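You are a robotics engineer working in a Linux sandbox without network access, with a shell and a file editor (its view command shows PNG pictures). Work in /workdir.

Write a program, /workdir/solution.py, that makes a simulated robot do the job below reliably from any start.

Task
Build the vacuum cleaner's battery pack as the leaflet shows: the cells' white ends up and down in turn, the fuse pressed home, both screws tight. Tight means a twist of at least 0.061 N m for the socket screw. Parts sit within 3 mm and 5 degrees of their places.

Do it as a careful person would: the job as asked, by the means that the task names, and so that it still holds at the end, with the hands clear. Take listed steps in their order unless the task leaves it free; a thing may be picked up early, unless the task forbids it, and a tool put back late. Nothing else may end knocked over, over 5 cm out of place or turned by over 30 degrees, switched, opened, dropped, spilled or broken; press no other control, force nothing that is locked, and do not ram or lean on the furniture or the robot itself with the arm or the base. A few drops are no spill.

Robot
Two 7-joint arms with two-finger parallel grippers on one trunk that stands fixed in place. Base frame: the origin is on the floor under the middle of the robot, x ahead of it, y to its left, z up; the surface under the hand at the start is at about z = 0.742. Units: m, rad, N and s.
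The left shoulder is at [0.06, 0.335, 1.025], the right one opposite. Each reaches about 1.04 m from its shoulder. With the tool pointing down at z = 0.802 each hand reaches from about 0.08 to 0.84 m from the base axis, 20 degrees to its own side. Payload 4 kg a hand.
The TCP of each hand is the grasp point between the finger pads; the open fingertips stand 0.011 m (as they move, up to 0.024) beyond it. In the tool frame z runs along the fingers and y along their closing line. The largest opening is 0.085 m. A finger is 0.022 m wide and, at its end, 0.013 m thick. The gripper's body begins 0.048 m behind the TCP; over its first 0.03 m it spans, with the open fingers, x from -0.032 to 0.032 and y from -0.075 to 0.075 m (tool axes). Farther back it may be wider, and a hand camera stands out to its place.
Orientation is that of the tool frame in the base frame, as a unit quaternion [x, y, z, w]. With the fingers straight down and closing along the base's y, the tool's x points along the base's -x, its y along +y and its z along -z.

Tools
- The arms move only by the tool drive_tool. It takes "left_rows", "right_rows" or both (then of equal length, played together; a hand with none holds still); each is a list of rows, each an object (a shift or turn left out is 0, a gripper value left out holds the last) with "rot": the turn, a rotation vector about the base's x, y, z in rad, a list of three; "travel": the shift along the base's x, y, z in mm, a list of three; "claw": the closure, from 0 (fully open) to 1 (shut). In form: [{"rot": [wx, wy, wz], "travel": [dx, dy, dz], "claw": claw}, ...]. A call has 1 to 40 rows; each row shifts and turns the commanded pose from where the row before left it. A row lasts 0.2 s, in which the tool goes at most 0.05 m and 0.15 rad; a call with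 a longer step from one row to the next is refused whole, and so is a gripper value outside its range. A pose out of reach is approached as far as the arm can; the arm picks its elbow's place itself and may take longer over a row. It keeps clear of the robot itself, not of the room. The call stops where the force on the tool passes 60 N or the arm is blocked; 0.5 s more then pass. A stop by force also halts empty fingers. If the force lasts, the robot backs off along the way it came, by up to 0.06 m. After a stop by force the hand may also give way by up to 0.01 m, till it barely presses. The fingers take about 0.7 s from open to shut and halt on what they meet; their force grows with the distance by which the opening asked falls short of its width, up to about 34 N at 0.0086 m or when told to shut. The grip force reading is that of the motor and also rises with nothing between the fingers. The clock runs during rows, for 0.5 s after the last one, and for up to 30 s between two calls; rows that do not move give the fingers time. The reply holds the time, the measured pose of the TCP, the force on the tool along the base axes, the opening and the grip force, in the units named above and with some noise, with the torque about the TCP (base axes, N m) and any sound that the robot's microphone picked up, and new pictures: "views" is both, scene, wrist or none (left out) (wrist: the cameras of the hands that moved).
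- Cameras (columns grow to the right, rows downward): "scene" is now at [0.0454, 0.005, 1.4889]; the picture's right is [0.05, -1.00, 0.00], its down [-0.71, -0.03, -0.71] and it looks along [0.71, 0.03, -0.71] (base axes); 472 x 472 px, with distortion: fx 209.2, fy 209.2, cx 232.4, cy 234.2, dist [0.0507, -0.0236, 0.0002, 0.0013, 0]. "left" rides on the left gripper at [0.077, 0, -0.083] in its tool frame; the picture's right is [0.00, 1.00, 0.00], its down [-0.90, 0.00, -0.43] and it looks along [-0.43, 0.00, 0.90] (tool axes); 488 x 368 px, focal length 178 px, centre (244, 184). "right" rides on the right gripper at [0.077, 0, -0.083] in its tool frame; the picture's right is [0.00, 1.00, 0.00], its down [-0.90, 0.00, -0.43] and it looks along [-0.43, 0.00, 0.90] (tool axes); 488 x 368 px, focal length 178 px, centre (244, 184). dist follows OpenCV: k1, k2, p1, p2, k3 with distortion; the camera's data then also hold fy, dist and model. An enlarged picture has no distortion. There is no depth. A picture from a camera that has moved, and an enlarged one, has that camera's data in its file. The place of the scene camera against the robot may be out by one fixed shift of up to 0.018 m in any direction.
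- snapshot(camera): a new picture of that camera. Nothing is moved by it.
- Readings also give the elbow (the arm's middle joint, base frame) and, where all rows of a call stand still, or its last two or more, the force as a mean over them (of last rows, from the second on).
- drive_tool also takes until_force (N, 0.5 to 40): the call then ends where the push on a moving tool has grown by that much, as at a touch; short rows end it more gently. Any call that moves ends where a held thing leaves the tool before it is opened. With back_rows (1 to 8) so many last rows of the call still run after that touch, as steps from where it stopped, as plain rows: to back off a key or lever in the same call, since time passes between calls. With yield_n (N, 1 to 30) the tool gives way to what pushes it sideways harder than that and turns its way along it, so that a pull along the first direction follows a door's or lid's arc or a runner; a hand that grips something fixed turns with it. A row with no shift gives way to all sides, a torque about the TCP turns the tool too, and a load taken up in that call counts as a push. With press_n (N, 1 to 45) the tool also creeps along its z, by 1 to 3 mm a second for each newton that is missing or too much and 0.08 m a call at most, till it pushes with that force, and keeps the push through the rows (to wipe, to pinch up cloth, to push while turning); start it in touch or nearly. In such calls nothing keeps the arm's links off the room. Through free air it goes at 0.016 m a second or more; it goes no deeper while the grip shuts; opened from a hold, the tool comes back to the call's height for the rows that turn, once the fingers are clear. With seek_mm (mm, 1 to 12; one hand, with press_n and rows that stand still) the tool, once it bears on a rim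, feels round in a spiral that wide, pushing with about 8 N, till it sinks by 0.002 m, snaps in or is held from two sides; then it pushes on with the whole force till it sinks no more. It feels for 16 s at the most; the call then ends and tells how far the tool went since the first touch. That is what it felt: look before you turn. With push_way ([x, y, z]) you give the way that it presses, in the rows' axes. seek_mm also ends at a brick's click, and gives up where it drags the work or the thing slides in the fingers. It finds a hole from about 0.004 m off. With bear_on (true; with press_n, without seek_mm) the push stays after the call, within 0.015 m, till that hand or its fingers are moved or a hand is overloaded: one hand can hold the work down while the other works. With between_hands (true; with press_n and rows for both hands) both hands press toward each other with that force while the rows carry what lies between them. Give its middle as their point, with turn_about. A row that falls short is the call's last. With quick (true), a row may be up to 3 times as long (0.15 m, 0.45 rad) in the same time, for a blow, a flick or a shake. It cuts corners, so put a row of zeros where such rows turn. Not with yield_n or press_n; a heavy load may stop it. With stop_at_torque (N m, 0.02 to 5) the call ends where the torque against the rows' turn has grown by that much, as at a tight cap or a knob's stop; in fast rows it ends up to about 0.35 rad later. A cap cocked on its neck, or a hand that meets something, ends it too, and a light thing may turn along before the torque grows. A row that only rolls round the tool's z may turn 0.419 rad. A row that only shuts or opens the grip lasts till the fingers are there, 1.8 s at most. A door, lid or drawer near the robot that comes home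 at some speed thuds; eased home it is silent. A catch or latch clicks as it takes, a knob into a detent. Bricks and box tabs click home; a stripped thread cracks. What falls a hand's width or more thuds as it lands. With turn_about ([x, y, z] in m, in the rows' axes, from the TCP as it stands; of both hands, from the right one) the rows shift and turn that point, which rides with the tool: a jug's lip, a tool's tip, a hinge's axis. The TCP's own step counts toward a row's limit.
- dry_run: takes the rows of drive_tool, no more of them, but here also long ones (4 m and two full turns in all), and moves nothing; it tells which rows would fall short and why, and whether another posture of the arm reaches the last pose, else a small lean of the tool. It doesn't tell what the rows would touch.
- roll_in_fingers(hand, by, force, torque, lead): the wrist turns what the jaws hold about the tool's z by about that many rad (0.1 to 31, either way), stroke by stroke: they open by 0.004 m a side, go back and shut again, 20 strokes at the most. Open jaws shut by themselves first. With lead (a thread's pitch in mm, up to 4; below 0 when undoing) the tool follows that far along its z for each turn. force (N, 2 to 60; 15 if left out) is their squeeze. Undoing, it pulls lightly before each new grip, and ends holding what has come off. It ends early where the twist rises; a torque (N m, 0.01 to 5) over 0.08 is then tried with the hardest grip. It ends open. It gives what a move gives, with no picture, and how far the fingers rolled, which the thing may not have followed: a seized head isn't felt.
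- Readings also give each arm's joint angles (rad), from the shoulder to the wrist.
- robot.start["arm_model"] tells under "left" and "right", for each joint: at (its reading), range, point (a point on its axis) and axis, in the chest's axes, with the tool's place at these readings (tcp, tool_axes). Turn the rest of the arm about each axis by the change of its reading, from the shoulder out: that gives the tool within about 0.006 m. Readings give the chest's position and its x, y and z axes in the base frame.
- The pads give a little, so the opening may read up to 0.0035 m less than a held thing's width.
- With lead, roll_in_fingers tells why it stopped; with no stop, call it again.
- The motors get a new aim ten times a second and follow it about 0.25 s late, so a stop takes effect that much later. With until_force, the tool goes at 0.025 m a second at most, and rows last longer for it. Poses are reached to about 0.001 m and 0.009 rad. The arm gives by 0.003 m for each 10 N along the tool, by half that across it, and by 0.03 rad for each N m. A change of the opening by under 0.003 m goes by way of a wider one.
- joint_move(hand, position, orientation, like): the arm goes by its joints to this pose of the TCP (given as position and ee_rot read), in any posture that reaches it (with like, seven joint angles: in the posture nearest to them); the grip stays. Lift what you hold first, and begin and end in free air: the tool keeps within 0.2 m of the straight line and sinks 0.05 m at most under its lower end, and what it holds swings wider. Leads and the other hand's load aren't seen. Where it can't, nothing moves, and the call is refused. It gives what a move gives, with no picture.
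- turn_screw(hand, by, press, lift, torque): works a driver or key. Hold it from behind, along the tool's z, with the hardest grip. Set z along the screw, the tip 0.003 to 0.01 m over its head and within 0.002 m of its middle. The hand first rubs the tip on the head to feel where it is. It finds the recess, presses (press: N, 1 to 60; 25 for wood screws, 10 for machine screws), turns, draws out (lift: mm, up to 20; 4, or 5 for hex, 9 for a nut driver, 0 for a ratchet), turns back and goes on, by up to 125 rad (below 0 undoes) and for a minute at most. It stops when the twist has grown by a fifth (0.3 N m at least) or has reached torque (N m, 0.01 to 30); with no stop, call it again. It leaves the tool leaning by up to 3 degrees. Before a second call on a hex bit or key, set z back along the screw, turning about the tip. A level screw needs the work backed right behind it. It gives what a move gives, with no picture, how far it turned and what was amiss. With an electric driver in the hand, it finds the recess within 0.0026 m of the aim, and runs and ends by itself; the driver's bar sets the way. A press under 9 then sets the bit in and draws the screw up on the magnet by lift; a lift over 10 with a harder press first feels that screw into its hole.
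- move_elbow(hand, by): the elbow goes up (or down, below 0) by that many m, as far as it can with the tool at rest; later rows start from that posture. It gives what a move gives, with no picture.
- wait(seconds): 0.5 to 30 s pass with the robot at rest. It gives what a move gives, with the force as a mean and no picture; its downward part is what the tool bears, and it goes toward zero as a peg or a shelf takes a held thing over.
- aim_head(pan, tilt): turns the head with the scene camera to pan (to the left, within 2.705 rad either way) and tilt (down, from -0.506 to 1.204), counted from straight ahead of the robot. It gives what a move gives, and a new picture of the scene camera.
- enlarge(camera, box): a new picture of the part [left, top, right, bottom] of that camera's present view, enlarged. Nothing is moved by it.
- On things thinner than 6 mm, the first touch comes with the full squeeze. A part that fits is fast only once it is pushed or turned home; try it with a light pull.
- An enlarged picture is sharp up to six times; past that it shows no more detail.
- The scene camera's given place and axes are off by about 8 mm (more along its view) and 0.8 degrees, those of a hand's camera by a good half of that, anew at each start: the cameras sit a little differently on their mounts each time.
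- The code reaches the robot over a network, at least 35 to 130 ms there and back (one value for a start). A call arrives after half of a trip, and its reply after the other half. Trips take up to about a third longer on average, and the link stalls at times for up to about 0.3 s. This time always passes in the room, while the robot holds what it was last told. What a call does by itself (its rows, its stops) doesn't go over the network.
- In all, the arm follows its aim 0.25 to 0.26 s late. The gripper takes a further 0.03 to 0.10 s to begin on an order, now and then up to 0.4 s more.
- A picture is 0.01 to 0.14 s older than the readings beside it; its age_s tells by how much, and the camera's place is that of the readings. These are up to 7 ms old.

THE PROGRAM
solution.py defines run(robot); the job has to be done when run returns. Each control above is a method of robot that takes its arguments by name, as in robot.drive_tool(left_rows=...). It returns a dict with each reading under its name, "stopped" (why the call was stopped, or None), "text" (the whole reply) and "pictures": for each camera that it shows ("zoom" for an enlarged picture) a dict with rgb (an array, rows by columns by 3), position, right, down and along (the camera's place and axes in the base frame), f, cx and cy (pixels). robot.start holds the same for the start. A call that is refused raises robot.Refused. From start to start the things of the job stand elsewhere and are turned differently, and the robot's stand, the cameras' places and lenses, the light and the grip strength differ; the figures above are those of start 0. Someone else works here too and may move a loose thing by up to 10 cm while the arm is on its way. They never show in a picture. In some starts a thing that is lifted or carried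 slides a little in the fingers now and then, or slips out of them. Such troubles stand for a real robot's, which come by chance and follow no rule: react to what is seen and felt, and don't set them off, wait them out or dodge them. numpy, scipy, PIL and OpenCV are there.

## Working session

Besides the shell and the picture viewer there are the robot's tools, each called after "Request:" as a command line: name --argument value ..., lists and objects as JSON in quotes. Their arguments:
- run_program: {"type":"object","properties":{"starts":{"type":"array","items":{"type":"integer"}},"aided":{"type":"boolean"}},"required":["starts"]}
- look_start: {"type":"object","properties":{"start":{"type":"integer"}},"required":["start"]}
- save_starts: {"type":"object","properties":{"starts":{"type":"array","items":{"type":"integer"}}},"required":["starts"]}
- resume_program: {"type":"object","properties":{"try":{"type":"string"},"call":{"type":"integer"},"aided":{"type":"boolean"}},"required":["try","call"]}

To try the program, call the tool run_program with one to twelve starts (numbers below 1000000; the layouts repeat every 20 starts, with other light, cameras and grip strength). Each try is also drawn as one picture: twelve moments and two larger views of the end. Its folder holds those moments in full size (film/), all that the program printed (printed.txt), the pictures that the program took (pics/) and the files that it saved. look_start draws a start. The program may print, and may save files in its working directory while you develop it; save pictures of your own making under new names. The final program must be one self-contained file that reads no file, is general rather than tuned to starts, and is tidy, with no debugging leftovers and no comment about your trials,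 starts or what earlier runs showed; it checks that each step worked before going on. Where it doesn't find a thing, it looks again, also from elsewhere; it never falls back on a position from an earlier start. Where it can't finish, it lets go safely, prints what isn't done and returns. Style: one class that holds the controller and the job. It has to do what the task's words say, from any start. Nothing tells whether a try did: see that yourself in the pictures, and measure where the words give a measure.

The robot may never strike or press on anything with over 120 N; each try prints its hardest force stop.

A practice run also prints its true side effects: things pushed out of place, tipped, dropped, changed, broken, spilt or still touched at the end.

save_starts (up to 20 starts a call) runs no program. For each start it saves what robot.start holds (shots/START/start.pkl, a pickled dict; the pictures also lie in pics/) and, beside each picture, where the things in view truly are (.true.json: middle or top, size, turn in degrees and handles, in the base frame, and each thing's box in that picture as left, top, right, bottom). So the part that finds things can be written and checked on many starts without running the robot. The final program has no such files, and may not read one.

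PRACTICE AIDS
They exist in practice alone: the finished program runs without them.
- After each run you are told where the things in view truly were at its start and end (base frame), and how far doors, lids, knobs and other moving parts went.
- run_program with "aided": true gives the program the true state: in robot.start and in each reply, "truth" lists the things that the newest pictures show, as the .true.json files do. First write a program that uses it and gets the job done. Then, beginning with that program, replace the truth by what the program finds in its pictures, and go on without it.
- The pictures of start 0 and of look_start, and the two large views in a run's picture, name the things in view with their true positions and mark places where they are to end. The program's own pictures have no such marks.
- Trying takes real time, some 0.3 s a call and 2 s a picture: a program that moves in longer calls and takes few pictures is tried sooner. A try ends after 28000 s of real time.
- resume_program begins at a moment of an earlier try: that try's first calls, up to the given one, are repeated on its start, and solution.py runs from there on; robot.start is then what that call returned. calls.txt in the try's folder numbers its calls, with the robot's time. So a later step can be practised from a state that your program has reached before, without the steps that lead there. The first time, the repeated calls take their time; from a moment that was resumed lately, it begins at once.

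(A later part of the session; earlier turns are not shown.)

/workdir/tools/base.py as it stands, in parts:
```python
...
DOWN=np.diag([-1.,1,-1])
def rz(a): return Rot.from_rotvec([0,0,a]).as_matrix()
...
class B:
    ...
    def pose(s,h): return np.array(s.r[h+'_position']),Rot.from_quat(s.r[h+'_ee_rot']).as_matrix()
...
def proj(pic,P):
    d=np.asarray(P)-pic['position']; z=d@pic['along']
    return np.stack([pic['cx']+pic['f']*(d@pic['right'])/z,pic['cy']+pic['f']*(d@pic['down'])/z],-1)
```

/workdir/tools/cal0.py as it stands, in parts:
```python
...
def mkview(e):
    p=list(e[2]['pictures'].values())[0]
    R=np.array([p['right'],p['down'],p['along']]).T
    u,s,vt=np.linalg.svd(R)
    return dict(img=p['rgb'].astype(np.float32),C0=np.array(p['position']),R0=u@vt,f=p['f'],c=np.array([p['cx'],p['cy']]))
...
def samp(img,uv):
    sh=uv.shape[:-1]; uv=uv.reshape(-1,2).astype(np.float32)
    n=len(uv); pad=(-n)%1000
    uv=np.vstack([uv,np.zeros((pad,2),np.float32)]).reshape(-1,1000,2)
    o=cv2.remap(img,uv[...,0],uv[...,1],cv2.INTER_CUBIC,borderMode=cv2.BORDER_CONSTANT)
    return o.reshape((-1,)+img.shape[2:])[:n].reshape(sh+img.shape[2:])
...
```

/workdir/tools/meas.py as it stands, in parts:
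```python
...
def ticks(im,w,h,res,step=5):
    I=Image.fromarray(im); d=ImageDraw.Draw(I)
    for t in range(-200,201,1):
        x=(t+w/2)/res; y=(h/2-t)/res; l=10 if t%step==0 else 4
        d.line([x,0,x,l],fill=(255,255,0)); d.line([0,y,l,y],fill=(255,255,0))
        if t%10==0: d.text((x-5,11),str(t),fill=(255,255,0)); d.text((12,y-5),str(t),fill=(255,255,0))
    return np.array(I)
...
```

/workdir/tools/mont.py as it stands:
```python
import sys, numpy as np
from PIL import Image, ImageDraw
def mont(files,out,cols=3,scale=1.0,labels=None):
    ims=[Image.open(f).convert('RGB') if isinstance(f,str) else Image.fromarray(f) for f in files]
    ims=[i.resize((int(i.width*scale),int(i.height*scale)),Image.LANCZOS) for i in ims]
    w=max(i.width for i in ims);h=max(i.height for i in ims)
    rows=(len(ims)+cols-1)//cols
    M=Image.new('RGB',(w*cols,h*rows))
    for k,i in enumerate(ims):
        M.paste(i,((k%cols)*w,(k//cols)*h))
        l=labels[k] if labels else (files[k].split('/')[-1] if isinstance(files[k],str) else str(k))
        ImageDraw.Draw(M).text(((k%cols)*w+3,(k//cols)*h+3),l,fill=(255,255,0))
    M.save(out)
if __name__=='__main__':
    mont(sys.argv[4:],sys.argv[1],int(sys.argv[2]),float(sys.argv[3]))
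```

```bash
cd /workdir; cut -c1-700 runs/007*/out.txt; python3 - <<'EOF'
import sys,pickle,glob; sys.path.insert(0,'tools')
from mont import mont
L=pickle.load(open('runs/007_start8/log.pkl','rb'))
def im(e): return list(e[2]['pictures'].values())[0]['rgb']
idx=[0,1,2,3,5,6,7,8,9]
mont([im(L[i]) for i in idx],'tmp/a.png',3,1,[f'{i} {L[i][0]}' for i in idx])
EOF
```

```text
time_s: 4.7
left_position: [0.4218, 0.1005, 1.0008]
left_ee_rot: [0.0, 1.0, 0.0, 0.0]
left_contact_force: [-0.3, -0.6, -1.0]
left_torque: [-0.03, -0.03, -0.01]
left_width: 0.0851
left_finger_force: 0.1
left_joint angles: [0.194, 0.377, -0.518, 1.597, 0.195, 1.22, 2.391]
left_elbow: [0.212, 0.309, 1.4163]
right_position: [0.5005, -0.1506, 1.1014]
right_ee_rot: [0.5, 0.501, 0.499, -0.5]
right_contact_force: [-1.0, -0.6, -0.2]
right_torque: [0.01, 0.03, 0.0]
right_width: 0.085
right_finger_force: 0.0
right_joint angles: [-0.862, 0.948, -0.972, 1.772, -0.927, 1.154, 2.236]
right_elbow: [0.2755, -0.5943, 1.2733]
left joints allow a turn about the tool's z of: [1.571, -6.283]
right joints allow a turn about the tool's z of: [5.585, -2.618]
chest position: [-0.0, 0.0002, 1.0248]
chest axes: [[1.0, 0.0, 0.0], [0.0, 1.0, 0.0], [0.0, 0.0, 1.0]]
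head pan, tilt: [0.098, 0.909]
0 0.0851 0.0
0.55 0.0381 0.1
0.75 0.0207 0.1
1 0.0001 20.4
0.9 0.0083 0.1 20.0
0.8 0.0169 0.0 20.9
0.7 0.0263 0.0 21.9
0.6 0.0339 0.0 22.8
0.5 0.0427 0.0 23.8
0.4 0.0512 0.1 24.7
0.3 0.0598 0.1 25.6
0.2 0.0681 0.1 26.6
0.1 0.0772 0.1 27.5
0.72 0.0239 0.1 28.7
0.74 0.0217 0.1 29.9
(32.9, [0.4499, 0.2005, 1.0013], [-0.706, 0.708, 0.0, -0.001])
(33.9, [0.4498, 0.2004, 1.0014], [0.707, -0.707, 0.0, 0.001])
(35.0, [0.4498, 0.2004, 1.0014], [0.707, -0.707, 0.0, 0.001])
(35.7, [0.4512, 0.1994, 0.9995], [0.707, -0.707, -0.001, 0.002])
(36.5, [0.4498, 0.2001, 0.9993], [-0.707, 0.708, 0.001, 0.005])
(37.2, [0.4499, 0.2002, 1.0005], [0.707, -0.707, 0.0, 0.001])
small steps x
(38.0, [0.4499, 0.2002, 1.0003], [-0.707, 0.708, 0.001, -0.002])
(38.7, [0.4499, 0.2001, 1.0004], [-0.707, 0.708, 0.001, -0.002])
(39.4, [0.451, 0.2002, 1.0006], [-0.707, 0.708, 0.001, -0.002])
(40.2, [0.4509, 0.2002, 1.0006], [-0.707, 0.708, 0.001, -0.002])
(40.9, [0.4509, 0.2002, 1.0006], [-0.707, 0.708, 0.001, -0.002])
(41.7, [0.4509, 0.2002, 1.0006], [-0.707, 0.708, 0.001, -0.002])
(42.4, [0.4498, 0.2, 1.0005], [-0.707, 0.708, 0.001, -0.002])
(43.2, [0.4498, 0.2001, 1.0005], [-0.707, 0.708, 0.001, -0.002])
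(43.9, [0.4498, 0.2001, 1.0005], [-0.707, 0.708, 0.001, -0.002])
(44.7, [0.4498, 0.2001, 1.0005], [-0.707, 0.708, 0.001, -0.002])
down
(46.2, [0.4504, 0.1992, 0.9189], [0.707, -0.707, -0.001, 0.002])
(47.8, [0.4504, 0.1992, 0.919], [-0.707, 0.708, 0.001, -0.002])
time_s: 47.8
left_position: [0.4504, 0.1992, 0.919]
left_ee_rot: [-0.707, 0.708, 0.001, -0.002]
left_contact_force: [-0.2, -0.5, -0.6]
left_mean force: [0.17, 0.24, 0.0]
left_torque: [0.0, -0.01, 0.0]
left_width: 0.0217
left_finger_force: 0.1
left_joint angles: [0.216, 0.394, -0.138, 1.812, 0.063, 0.941, 1.19]
left_elbow: [0.2167, 0.3025, 1.4169]
right_position: [0.4187, -0.2006, 1.0495]
right_ee_rot: [-0.497, -0.499, -0.501, 0.502]
right_contact_force: [-0.7, -0.5, -1.1]
right_mean force: [0.13, -0.05, 0.0]
right_torque: [-0.01, -0.01, -0.01]
right_width: 0.085
right_finger_force: 0.1
right_joint angles: [-1.058, 0.995, -0.923, 1.993, -0.827, 1.169, 2.414]
right_elbow: [0.2225, -0.6391, 1.2583]
chest position: [-0.0, 0.0002, 1.0248]
chest axes: [[1.0, 0.0, 0.0], [0.0, 1.0, 0.0], [0.0, 0.0, 1.0]]
head pan, tilt: [0.098, 0.909]
{'stopped': None, 'text': 'left hand would fall short: row 1 (row 1: joint 4 at its end (1 is at the shoulder); short by 0.094 m and 0.0 rad; no clear posture reaches the last pose from here; it does with the tool turned by [0.0, -0.524, 0.0] rad about the base axes)', 'left hand would fall short': 'row 1 (row 1: joint 4 at its end (1 is at the shoulder); short by 0.094 m and 0.0 rad; no clear posture reaches the last pose from here; it does with the tool turned by [0.0, -0.524, 0.0] rad about the base axes)', 'pictures': {}}
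{'stopped': None, 'text': 'every row is in reach', 'every row is in reach': '', 'pictures': {}}
{'stopped': None, 'text': 'every row is in reach', 'every row is in reach': '', 'pictures': {}}
```

View /workdir/tmp/a.png

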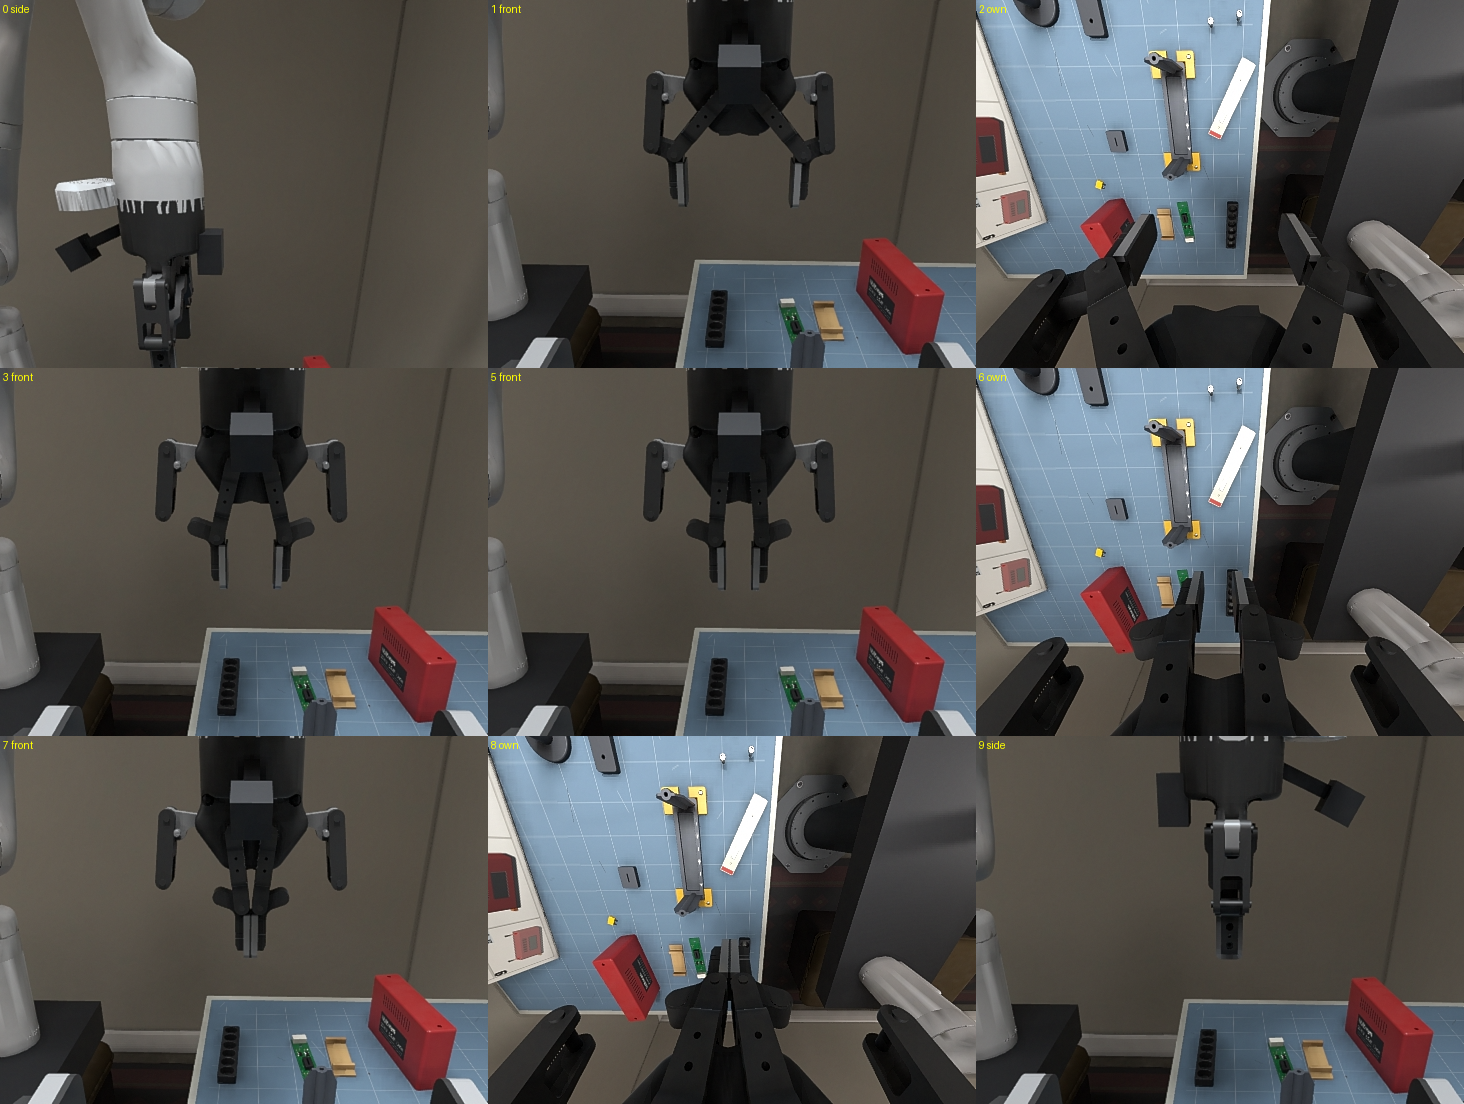

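```bash
cd /workdir; cat > tmp/m3.py <<'EOF'
import sys; sys.path.insert(0,'tools')
from meas import *
from mont import mont
L=pickle.load(open('runs/007_start8/log.pkl','rb')); V=[mkview(e) for e in L]
out=[]
for i,ax in[(9,0),(5,1),(1,1)]:
    s=L[i][2]['state']; p=np.array(s['left_position']); R=Rot.from_quat(s['left_ee_rot']).as_matrix()
    w,h,res=220,200,0.45
    a=(np.arange(int(w/res))+.5)*res-w/2; b=h/2-(np.arange(int(h/res))+.5)*res
    A,B=np.meshgrid(a,b)
    P=p+(A[...,None]*R[:,ax]-(B[...,None]+60)*R[:,2])/1000
    im=np.clip(samp(V[i]['img'],proj(V[i],np.zeros(6),P))*2.2,0,255).astype(np.uint8)
    out.append(ticks(im,w,h,res))
mont(out,'tmp/a.png',3,1,['x; 0 = 60 behind tcp','y','y'])
EOF
python3 tmp/m3.py
cat tools/base.py > solution.py; cat >> solution.py <<'EOF'
def run(robot):
    b=B(robot); out=[]; h='left'; rng=np.random.default_rng(0)
    cp,cR=b.pose(h)
    def go(pts):
        nonlocal cp,cR
        rows=[]
        for p,R,step in pts:
            d=np.array(p)-cp; w=Rot.from_matrix(R@cR.T).as_rotvec(); n=max(1,math.ceil(np.linalg.norm(d)/step),math.ceil(np.linalg.norm(w)/0.14))
            rows+=[{'travel':list(d*1000/n),'rot':list(w/n)}]*n; cp,cR=np.array(p),R
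        b.r=robot.drive_tool(left_rows=rows)
    def err(tag,p,R):
        q,Q=b.pose(h); out.append(f"{tag} t={b.r['time_s']} {np.round((q-p)*1000,1)} {np.round(Rot.from_matrix(Q@R.T).as_rotvec()*1000)}"); return p-q
    R=rz(1.57)@DOWN
    for k in range(6):
        p=np.array([0.45,0.1,0.92])+rng.uniform(-.08,.08,3)*[1,1,0]
        go([(p+[0,0,0.05],R,0.04)]); err('above',p+[0,0,0.05],R)
        go([(p,R,0.01)]); e=err('down',p,R)
        if k%2:
            go([(p+a*np.array([np.cos(i*2.1),np.sin(i*2.1),0]),R,1) for i,a in enumerate(np.linspace(0.002,0,10))]); e=err(' dither',p,R)
        for i in range(4):
            go([(cp+e*0.8,R,1)]); e=err('  corr',p,R)
        for i in range(3):
            p=p-[0,0,0.003]; go([(cp-[0,0,0.003],R,0.001)]); e=err('   dz',p,R)
    open('out.txt','w').write('\n'.join(out))
EOF
```

```text
(no output)
```

View /workdir/tmp/a.png

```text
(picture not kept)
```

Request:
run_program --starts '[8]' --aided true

```text
start 8: the program ran to its end; ended at 70 s after 57 calls; force stops 0; side effects: none; picture: runs/008_start8/film.png
truly, at the start (base frame, m): lower cell carrier middle [0.393, 0.296, 0.748], turned -91.0 degrees; pack cell middle [0.478, -0.152, 0.755], turned -90.0 degrees; pack cell middle [0.478, -0.185, 0.755], turned -90.0 degrees; pack cell middle [0.478, -0.218, 0.755], turned -90.0 degrees; pack cell middle [0.478, -0.251, 0.755], turned -90.0 degrees; pack cell middle [0.479, -0.284, 0.755], turned -90.0 degrees; pack cell middle [0.479, -0.317, 0.755], turned -90.0 degrees; upper cell carrier middle [0.402, 0.028, 0.75], turned -116.0 degrees; protection board middle [0.501, 0.288, 0.747], turned 96.0 degrees; pack hood middle [0.643, 0.309, 0.787], turned -81.0 degrees; pack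 fuse middle [0.676, 0.189, 0.744], turned 62.0 degrees; socket screw middle [0.392, -0.083, 0.752], turned 54.0 degrees; socket screw middle [0.432, -0.076, 0.752], turned 46.0 degrees; board rest middle [0.55, 0.295, 0.748], turned -90.0 degrees; pack base middle [0.495, 0.062, 0.79], turned -90.0 degrees; fuse block middle [0.615, 0.095, 0.747], turned -90.0 degrees
truly, at the end (base frame, m): lower cell carrier middle [0.393, 0.296, 0.748], turned -91.0 degrees; pack cell middle [0.478, -0.152, 0.755], turned -90.0 degrees; pack cell middle [0.478, -0.185, 0.755], turned -90.0 degrees; pack cell middle [0.478, -0.218, 0.755], turned -90.0 degrees; pack cell middle [0.478, -0.251, 0.755], turned -90.0 degrees; pack cell middle [0.479, -0.284, 0.755], turned -90.0 degrees; pack cell middle [0.479, -0.317, 0.755], turned -90.0 degrees; upper cell carrier middle [0.402, 0.028, 0.75], turned -116.0 degrees; protection board middle [0.501, 0.288, 0.747], turned 96.0 degrees; pack hood middle [0.643, 0.309, 0.787], turned -81.0 degrees; pack fuse middle [0.676, 0.189, 0.744], turned 62.0 degrees; socket screw middle [0.392, -0.083, 0.752], turned 54.0 degrees; socket screw middle [0.432, -0.076, 0.752], turned 46.0 degrees; pack base middle [0.495, 0.062, 0.79], turned -90.0 degrees; board rest middle [0.55, 0.295, 0.748], turned -90.0 degrees; fuse block middle [0.615, 0.095, 0.747], turned -90.0 degrees
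```

```bash
cd /workdir; cat runs/008*/out.txt
```

```text
above t=3.0 [ 0.5  0.3 -0.6] [ 6. -3.  4.]
down t=4.7 [ 1.2  0.3 -0.2] [ 4. -1.  1.]
  corr t=5.5 [ 0.3 -0.8  0.1] [ 3. -3.  1.]
  corr t=6.2 [ 0.2  0.2 -0.1] [ 3. -3.  1.]
  corr t=7.0 [0.1 0.1 0. ] [ 3. -3.  1.]
  corr t=7.7 [ 0.1  0.1 -0.1] [ 3. -3.  1.]
   dz t=9.1 [-1.1 -0.1  0.9] [ 3. -3.  1.]
   dz t=10.4 [-0.8  0.9  0. ] [ 3. -3.  1.]
   dz t=11.8 [-1.1  0.8 -0.6] [ 3. -3.  1.]
above t=13.1 [ 1.7  1.3 -2.1] [-1. -1. -1.]
down t=14.9 [ 0.6 -0.1 -0.8] [ 1.  4. -2.]
 dither t=17.4 [ 0.1  0.5 -0.4] [ 1.  1. -2.]
  corr t=18.2 [ 0.3  0.5 -0.3] [ 0.  3. -2.]
  corr t=18.9 [ 0.2  0.5 -0.3] [ 1.  1. -2.]
  corr t=19.7 [ 0.3 -0.9  0.9] [ 1.  1. -2.]
  corr t=20.4 [ 0.2  0.4 -0.4] [ 0.  3. -2.]
   dz t=21.8 [-0.8  0.2 -0.1] [ 1.  1. -2.]
   dz t=23.1 [-0.2  0.2 -0.9] [ 1.  1. -2.]
   dz t=24.5 [-0.4  0.2 -1.1] [ 1.  1. -2.]
above t=25.6 [-0.8  0.5 -2.8] [ 1.  4. -2.]
down t=27.4 [-0.6 -0.4 -0.8] [ 1.  4. -2.]
  corr t=28.1 [0.6 0.8 0.4] [ 0.  3. -2.]
  corr t=28.9 [-0.7 -0.3 -0.8] [ 1.  1. -2.]
  corr t=29.6 [ 0.7 -0.2  0.2] [ 0.  3. -2.]
  corr t=30.4 [ 0.5 -0.2  0.1] [ 1.  1. -2.]
   dz t=31.7 [-0.1  1.1 -0.2] [ 1.  1. -2.]
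   dz t=33.1 [ 0.7  0.5 -1. ] [ 1.  1. -2.]
   dz t=34.4 [ 0.7  0.4 -1.2] [ 1.  1. -2.]
above t=35.4 [ 0.7  1.3 -0.3] [0. 3. 1.]
down t=37.1 [ 1.   1.4 -0.6] [ 1.  1. -2.]
 dither t=39.7 [ 0.2  0.9 -1.2] [ 1.  1. -2.]
  corr t=40.4 [ 0.4 -0.4 -0.1] [ 1.  1. -2.]
  corr t=41.2 [ 0.4 -0.2 -0.1] [ 1.  1. -2.]
  corr t=41.9 [ 0.3 -0.2 -0.1] [ 1.  1. -2.]
  corr t=42.7 [ 0.3 -0.2 -0.1] [ 1.  1. -2.]
   dz t=44.0 [-0.4  1.  -0.7] [ 1.  1. -2.]
   dz t=45.4 [-0.2  0.8 -0.9] [ 1.  1. -2.]
   dz t=46.7 [-0.1 -0.5 -0.8] [ 1.  1. -2.]
above t=48.1 [-1.6  0.4 -2.1] [4. 1. 1.]
down t=49.8 [-0.3 -0.2 -3. ] [ 1.  1. -2.]
  corr t=50.6 [ 0.9 -0.2  0.5] [ 0.  3. -2.]
  corr t=51.3 [-0.7  0.9  0.6] [ 0.  3. -2.]
  corr t=52.1 [-0.3 -0.2 -0.5] [ 1.  1. -2.]
  corr t=52.8 [-0.2 -0.1 -0.3] [ 1.  1. -2.]
   dz t=54.2 [-0.5 -0.3  0.6] [ 1.  1. -2.]
   dz t=55.5 [ 0.6 -0.1 -0.3] [ 0.  3. -2.]
   dz t=56.9 [ 0.6  0.  -0.7] [ 1.  1. -2.]
above t=58.4 [-1.6  3.4 -0.6] [-1. -1. -1.]
down t=60.1 [ 0.5  0.2 -2.5] [ 1.  1. -1.]
 dither t=62.7 [-1.1 -0.1 -2.5] [ 1.  1. -1.]
  corr t=63.5 [ 0.4 -0.  -0.1] [ 0.  3. -1.]
  corr t=64.2 [ 0.4 -0.  -0.1] [ 0.  3. -1.]
  corr t=65.0 [ 0.4 -0.  -0.1] [ 1.  1. -1.]
  corr t=65.7 [ 0.4 -0.  -0.1] [ 1.  1. -1.]
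   dz t=67.1 [ 0.2 -0.1  0. ] [ 1.  1. -1.]
   dz t=68.4 [ 0.4 -0.3 -0.1] [ 1.  1. -1.]
   dz t=69.8 [ 0.3  0.6 -0.5] [ 1.  1. -1.]
```

```bash
cd /workdir
cat > tmp/c1.py <<'EOF'
import sys,glob; sys.path.insert(0,'tools')
from cal0 import *
from collections import defaultdict
S=defaultdict(list)
for s in range(20):
    st=pickle.load(open(f'shots/{s}/start.pkl','rb'))
    L=pickle.load(open(glob.glob(f'runs/00[45]_start{s}/log.pkl')[0],'rb'))
    T={}
    for e in L:
        for t in e[2]['truth'] if isinstance(e[2]['truth'],list) else e[2]['truth']['things']: T[(t['name'],tuple(t['centre']))]=t
    line=f'{s:2d} '
    for h in('left','right'):
        p=st['pictures'][h]; R=Rot.from_quat(st[h+'_ee_rot']).as_matrix()
        line+=f"{R.T@(p['position']-st[h+'_position'])*1000} {R.T@p['along']} f{p['f']} "
    for e in L[2:]:
        v=mkview(e); im=cv2.GaussianBlur(v['img'],(0,0),0.7)
        m=(im[...,2]>im[...,0]*1.1)&(im[...,2]<im[...,0]*2.2)&(im[...,2]>50)
        mat=np.median(im[m],0); line+=f'{mat.round()}'
        if v['f']<200: continue
        for (n,c),t in T.items():
            a=np.radians(t['yaw']); ex=np.array([np.cos(a),np.sin(a),0]); ey=np.array([-ex[1],ex[0],0]); c=np.array(c); top=c.copy(); top[2]=t['foot_top_z'][1]
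            pts={'pack hood':[('red',top)],'pack fuse':[('yellow',top)],'protection board':[('green',c+ex*0.025-[0,0,.003]),('conn',c+ex*0.048)],'upper cell carrier':[('cream',c+ex*0.052)],'lower cell carrier':[('black',c)],'pack cell':[('blue',c-ey*0.01),('cellwhite',c+ey*0.028)],'screw block':[('block',top)],'board rest':[('tan',c)],'hex screwdriver':[('orange',top-[0,0,.008])],'pack base':[('base',c*[1,1,0]+[0,0,.746]),('jig',c*[1,1,0]+[.028,.07,.749])],'new cell tray':[('tray',c+ey*0.038)]}.get(n,[])
            for k,P in pts:
                u,w=proj(v,np.zeros(6),P).round().astype(int)
                if 0<u<488 and 0<w<368:
                    col=np.log((im[w,u]+6)/(mat+6)); S[k].append([col[0]-col[1],col[2]-col[1],col[1]])
    print(line)
for k,a in S.items(): a=np.array(a); print(k.ljust(10),len(a),np.percentile(a,15,0).round(2),np.median(a,0).round(2),np.percentile(a,85,0).round(2))
for s in range(20):
    for f in glob.glob(f'runs/00[45]_start{s}/log.pkl'):
        for e in pickle.load(open(f,'rb')):
            for t in e[2]['truth'] if isinstance(e[2]['truth'],list) else e[2]['truth']['things']:
                if 'leaflet' in t['name'] or 'bin' in t['name']: print(s,t)
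EOF
python3 tmp/c1.py
```

```text
 0 [ 77.1   0.  -83.5] [-0.43   0.001  0.903] f178.5 [ 77.234   0.2   -83.155] [-0.429  0.002  0.903] f178.5 [ 82. 102. 114.][ 83. 103. 116.][105. 124. 134.][114. 134. 146.]
 1 [ 76.5   0.3 -83.9] [-0.43   0.     0.903] f178.5 [ 76.5   0.1 -83. ] [-0.43   0.     0.903] f178.5 [105. 116. 117.][119. 131. 132.][133. 154. 166.][158. 181. 196.]
 2 [ 76.9   0.2 -83.5] [-0.43   0.     0.903] f178.5 [ 77.135   0.4   -82.754] [-0.43   0.     0.903] f178.5 [ 92. 104. 113.][ 94. 107. 117.][ 92. 109. 119.][109. 129. 142.]
 3 [ 76.834  -0.546 -83.554] [-0.428 -0.002  0.904] f178.5 [ 76.9   0.  -83.1] [-0.429 -0.002  0.903] f178.5 [106. 123. 141.][ 78.  91. 104.][ 90. 108. 120.][ 90. 108. 121.]
 4 [ 77.    0.1 -83.7] [-0.429 -0.001  0.903] f178.5 [ 76.7   0.3 -83.2] [-0.429 -0.001  0.903] f178.5 [115. 128. 135.][102. 113. 119.][ 96. 110. 115.][103. 117. 124.]
 5 [ 77.1    -0.146 -83.8  ] [-0.43   0.002  0.903] f178.5 [ 77.2   0.1 -83.2] [-0.431  0.003  0.902] f178.5 [ 88. 102. 110.][71. 82. 88.][74. 90. 99.][70. 85. 95.]
 6 [ 77.   -0.2 -83.7] [-0.431  0.     0.902] f178.5 [ 77.   -0.3 -83.3] [-0.431  0.     0.902] f178.5 [111. 120. 124.][ 92. 100. 102.][106. 122. 119.][ 98. 113. 111.]
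 7 [ 76.901  -0.246 -83.5  ] [-0.431 -0.003  0.903] f178.5 [ 77.2  -0.4 -83.2] [-0.431 -0.002  0.903] f178.5 [112. 125. 133.][ 90. 101. 107.][ 99. 107. 112.][86. 93. 97.]
 8 [ 76.5   0.  -83.6] [-0.43  -0.     0.903] f178.5 [ 76.733  -0.133 -83.354] [-0.429 -0.002  0.903] f178.5 [112. 135. 154.][116. 140. 160.][103. 127. 146.][120. 148. 171.]
 9 [ 77.133   0.054 -83.754] [-0.43  -0.     0.903] f178.5 [ 77.034   0.166 -83.054] [-0.43   0.     0.903] f178.5 [ 92. 111. 128.][ 87. 105. 121.][112. 126. 137.][123. 139. 149.]
10 [ 76.7   0.2 -83.6] [-0.429 -0.001  0.903] f178.5 [ 76.8   0.1 -83. ] [-0.429 -0.     0.903] f178.5 [ 92. 107. 116.][ 81.  95. 103.][ 88. 104. 114.][ 89. 105. 116.]
11 [ 76.933   0.254 -83.454] [-0.43   0.     0.903] f178.5 [ 77.1   0.3 -83.2] [-0.431  0.001  0.902] f178.5 [119. 138. 149.][ 96. 111. 122.][114. 132. 142.][108. 124. 133.]
12 [ 76.7   0.5 -83.5] [-0.429 -0.     0.903] f178.5 [ 76.8   0.5 -83. ] [-0.43  -0.     0.903] f178.5 [100. 114. 126.][ 91. 104. 115.][ 91. 109. 124.][111. 132. 152.]
13 [ 77.3   0.  -83.3] [-0.431 -0.001  0.902] f178.5 [ 77.434   0.266 -82.955] [-0.431 -0.002  0.903] f178.5 [ 87.  99. 105.][75. 85. 91.][ 96. 113. 123.][ 98. 115. 127.]
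14 [ 77.3  -0.1 -83.7] [-0.431  0.001  0.902] f178.5 [ 77.034   0.366 -83.054] [-0.43  -0.001  0.903] f178.5 [114. 135. 145.][103. 122. 131.][113. 131. 137.][112. 129. 136.]
15 [ 77.2     0.154 -83.9  ] [-0.429 -0.     0.903] f178.5 [ 77.4   0.2 -82.9] [-0.43   0.001  0.903] f178.5 [ 97. 114. 122.][ 99. 115. 124.][104. 124. 132.][113. 132. 144.]
16 [ 76.632   0.453 -83.653] [-0.429 -0.002  0.903] f178.5 [ 76.6   0.4 -82.9] [-0.429 -0.001  0.903] f178.5 [ 99. 113. 121.][75. 85. 91.][109. 121. 128.][ 90. 101. 107.]
17 [ 76.5  -0.2 -83.4] [-0.43  -0.     0.903] f178.5 [ 76.9  -0.6 -83.1] [-0.431 -0.     0.902] f178.5 [101. 115. 126.][ 86.  98. 107.][ 90. 106. 117.][ 98. 115. 127.]
18 [ 77.001  -0.346 -83.2  ] [-0.43  -0.001  0.903] f178.5 [ 77.   -0.2 -82.9] [-0.43  -0.001  0.903] f178.5 [114. 130. 134.][113. 128. 132.][ 95. 116. 124.][117. 142. 151.]
19 [ 77.4   0.3 -83.8] [-0.43   0.002  0.903] f178.5 [ 77.3   0.3 -83. ] [-0.43   0.002  0.903] f178.5 [ 97. 113. 121.][ 96. 112. 119.][100. 115. 120.][112. 128. 135.]
black      17 [ 0.17 -0.17 -1.08] [ 0.18 -0.13 -0.76] [ 0.2  -0.11  0.31]
cream      18 [ 0.19 -0.23  0.54] [ 0.2  -0.22  0.62] [ 0.21 -0.22  0.67]
green      26 [-0.67 -0.64 -0.34] [-0.5  -0.56 -0.14] [-0.01 -0.26  0.06]
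conn       23 [-0.11 -0.36 -0.03] [ 0.18 -0.17  0.55] [ 0.2  -0.15  0.66]
tan        15 [ 0.34 -0.46  0.17] [ 0.36 -0.43  0.24] [ 0.38 -0.39  0.34]
blue       117 [-0.59  0.18 -0.33] [-0.38  0.38 -0.19] [-0.03  0.47  0.14]
cellwhite  120 [ 0.18 -0.19  0.16] [ 0.2  -0.16  0.39] [ 0.37 -0.14  0.55]
tray       6 [ 0.16 -0.23 -0.07] [ 0.2  -0.18  0.25] [ 0.22 -0.15  0.52]
block      13 [ 0.16 -0.11 -0.67] [ 0.17 -0.11 -0.52] [ 0.18 -0.09 -0.37]
yellow     25 [ 0.18 -1.88 -0.06] [ 0.33 -1.35  0.37] [ 0.35 -0.28  0.56]
red        17 [ 0.76 -0.16 -1.02] [ 1.12 -0.14 -0.72] [ 1.24 -0.13 -0.12]
orange     12 [ 0.64 -1.   -0.34] [ 0.71 -0.88  0.02] [ 0.77 -0.72  0.26]
base       3 [ 0.15 -0.09 -0.73] [ 0.16 -0.09 -0.5 ] [ 0.16 -0.07 -0.21]
jig        3 [ 0.4  -1.18  0.08] [ 0.41 -0.99  0.21] [ 0.43 -0.95  0.36]
5 {'name': 'leaflet', 'centre': [0.739, -0.053, 0.875], 'size': [0.42, 0.193, 0.265], 'yaw': -86.0, 'tilt': 0, 'foot_top_z': [0.742, 1.007]}
5 {'name': 'leaflet', 'centre': [0.739, -0.053, 0.875], 'size': [0.42, 0.193, 0.265], 'yaw': -86.0, 'tilt': 0, 'foot_top_z': [0.742, 1.007]}
13 {'name': 'leaflet', 'centre': [0.723, -0.028, 0.875], 'size': [0.42, 0.193, 0.265], 'yaw': -84.0, 'tilt': 0, 'foot_top_z': [0.742, 1.007]}
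13 {'name': 'leaflet', 'centre': [0.723, -0.028, 0.875], 'size': [0.42, 0.193, 0.265], 'yaw': -84.0, 'tilt': 0, 'foot_top_z': [0.742, 1.007]}
```

```bash
cd /workdir; cat > tmp/c2.py <<'EOF'
import sys,glob; sys.path.insert(0,'tools')
from cal0 import *
L=pickle.load(open('runs/006_start8/log.pkl','rb'))
a=np.radians(25.46); M=np.array([[0,1,0],[-np.cos(a),0,-np.sin(a)],[-np.sin(a),0,np.cos(a)]]).T
for e in L[:24]:
    v=mkview(e); s=e[2]['state']; R=Rot.from_quat(s['left_ee_rot']).as_matrix(); R2=v['R0']@M.T
    d=(v['C0']-s['left_position'])*1000
    print(e[0],np.round(np.degrees(np.arctan2(-R[1,0],-R[0,0]))),R2.T@d, d-R2@[77,0,-83.5],(Rot.from_matrix(R.T@R2).as_rotvec()*1000).round(1),s['chest position'])
EOF
python3 tmp/c2.py; python3 - <<'EOF'
import sys,pickle,glob; sys.path.insert(0,'/workdir/tools')
from mont import mont
L={s:pickle.load(open(glob.glob(f'/workdir/runs/00[45]_start{s}/log.pkl')[0],'rb')) for s in range(20)}
ims=[L[s][k][2]['pictures'][c]['rgb'] for s,k,c in[(1,3,'zoom'),(6,3,'zoom'),(13,3,'zoom'),(7,5,'zoom'),(5,4,'right'),(11,5,'zoom')]]
mont(ims,'/workdir/tmp/a.png',3,1)
EOF
```

```text
cal -0.0 [ 76.673  -0.274 -83.625] [ 0.327 -0.274  0.125] [ 0.1 -0.3  0.8] [-0.0, 0.0002, 1.0248]
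cal 0.0 [ 76.47   -0.074 -83.978] [ 0.661 -0.073  0.27 ] [-2.  -0.2  2.5] [-0.0, 0.0002, 1.0248]
cal -0.0 [ 76.321  -0.148 -83.445] [ 0.658 -0.151  0.176] [ 1.3 -0.4  0.4] [-0.0, 0.0002, 1.0248]
cal 90.0 [ 77.112  -0.158 -83.567] [ 0.158 -0.112  0.067] [0.6 0.8 1.2] [-0.0, 0.0002, 1.0248]
cal 90.0 [ 76.754  -0.436 -83.642] [0.436 0.184 0.218] [ 0.1 -1.1  2.8] [-0.0, 0.0002, 1.0248]
cal 177.0 [ 77.214  -0.078 -83.449] [ 0.217  0.068 -0.051] [-0.6  0.1 -0.3] [-0.0, 0.0002, 1.0248]
cal 178.0 [ 77.067   0.219 -83.436] [ 0.076 -0.222 -0.036] [-0.3 -2.1  1.6] [-0.0, 0.0002, 1.0248]
cal -97.0 [ 76.795   0.328 -83.361] [ 0.302 -0.242 -0.139] [ 0.6 -1.   0.7] [-0.0, 0.0002, 1.0248]
cal 178.0 [ 77.252   0.18  -83.241] [ 0.244 -0.19  -0.259] [-1.5 -1.1  0.9] [-0.0, 0.0002, 1.0248]
cal 90.0 [ 77.072  -0.424 -83.888] [ 0.424 -0.074  0.388] [ 0.8 -0.7  0.9] [-0.0, 0.0002, 1.0248]
base -0.0 [ 76.625  -0.25  -83.622] [ 0.375 -0.251  0.119] [-0.1 -1.7  0.5] [-0.0, 0.0002, 1.0248]
base -0.0 [ 76.398  -0.249 -83.486] [ 0.602 -0.25  -0.012] [-0.5 -0.4  0. ] [-0.0, 0.0002, 1.0248]
base 90.0 [ 76.758  -0.44  -83.22 ] [ 0.439  0.245 -0.28 ] [-0.1  0.1  1.4] [-0.0, 0.0002, 1.0248]
base 178.0 [ 77.312   0.104 -83.856] [ 0.308 -0.119  0.354] [-0.8  0.8  1. ] [-0.0, 0.0002, 1.0248]
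base 90.0 [ 76.798  -0.1   -83.546] [0.1   0.203 0.044] [ 0.  -1.1  1.7] [-0.0, 0.0002, 1.0248]
base -0.0 [ 76.437  -0.12  -83.542] [ 0.562 -0.122  0.043] [0.4 0.9 0.5] [-0.0, 0.0002, 1.0248]
post -0.0 [ 76.502  -0.06  -83.617] [ 0.498 -0.061  0.116] [-1.1  0.4  0.8] [-0.0, 0.0002, 1.0248]
post -0.0 [ 76.475  -0.369 -83.64 ] [ 0.525 -0.37   0.14 ] [-1.   0.1  0.8] [-0.0, 0.0002, 1.0248]
base -0.0 [ 76.526  -0.278 -83.636] [ 0.472 -0.279  0.138] [ 0.8  0.3 -0.1] [-0.0, 0.0002, 1.0248]
post 0.0 [ 76.585  -0.056 -83.549] [ 0.415 -0.056  0.047] [ 1.2 -1.4  1.9] [-0.0, 0.0002, 1.0248]
post 0.0 [ 76.508  -0.481 -83.651] [ 0.49  -0.481  0.158] [-0.8  0.1  1.1] [-0.0, 0.0002, 1.0248]
lower -0.0 [ 76.642  -0.034 -83.545] [ 0.358 -0.035  0.046] [-0.3  0.1  0.3] [-0.0, 0.0002, 1.0248]
lower -0.0 [ 76.442  -0.211 -83.545] [ 0.558 -0.211  0.046] [-0.5  0.1  0.2] [-0.0, 0.0002, 1.0248]
lower 90.0 [ 76.803  -0.458 -83.872] [0.458 0.196 0.374] [0.5 0.7 2.8] [-0.0, 0.0002, 1.0248]
```

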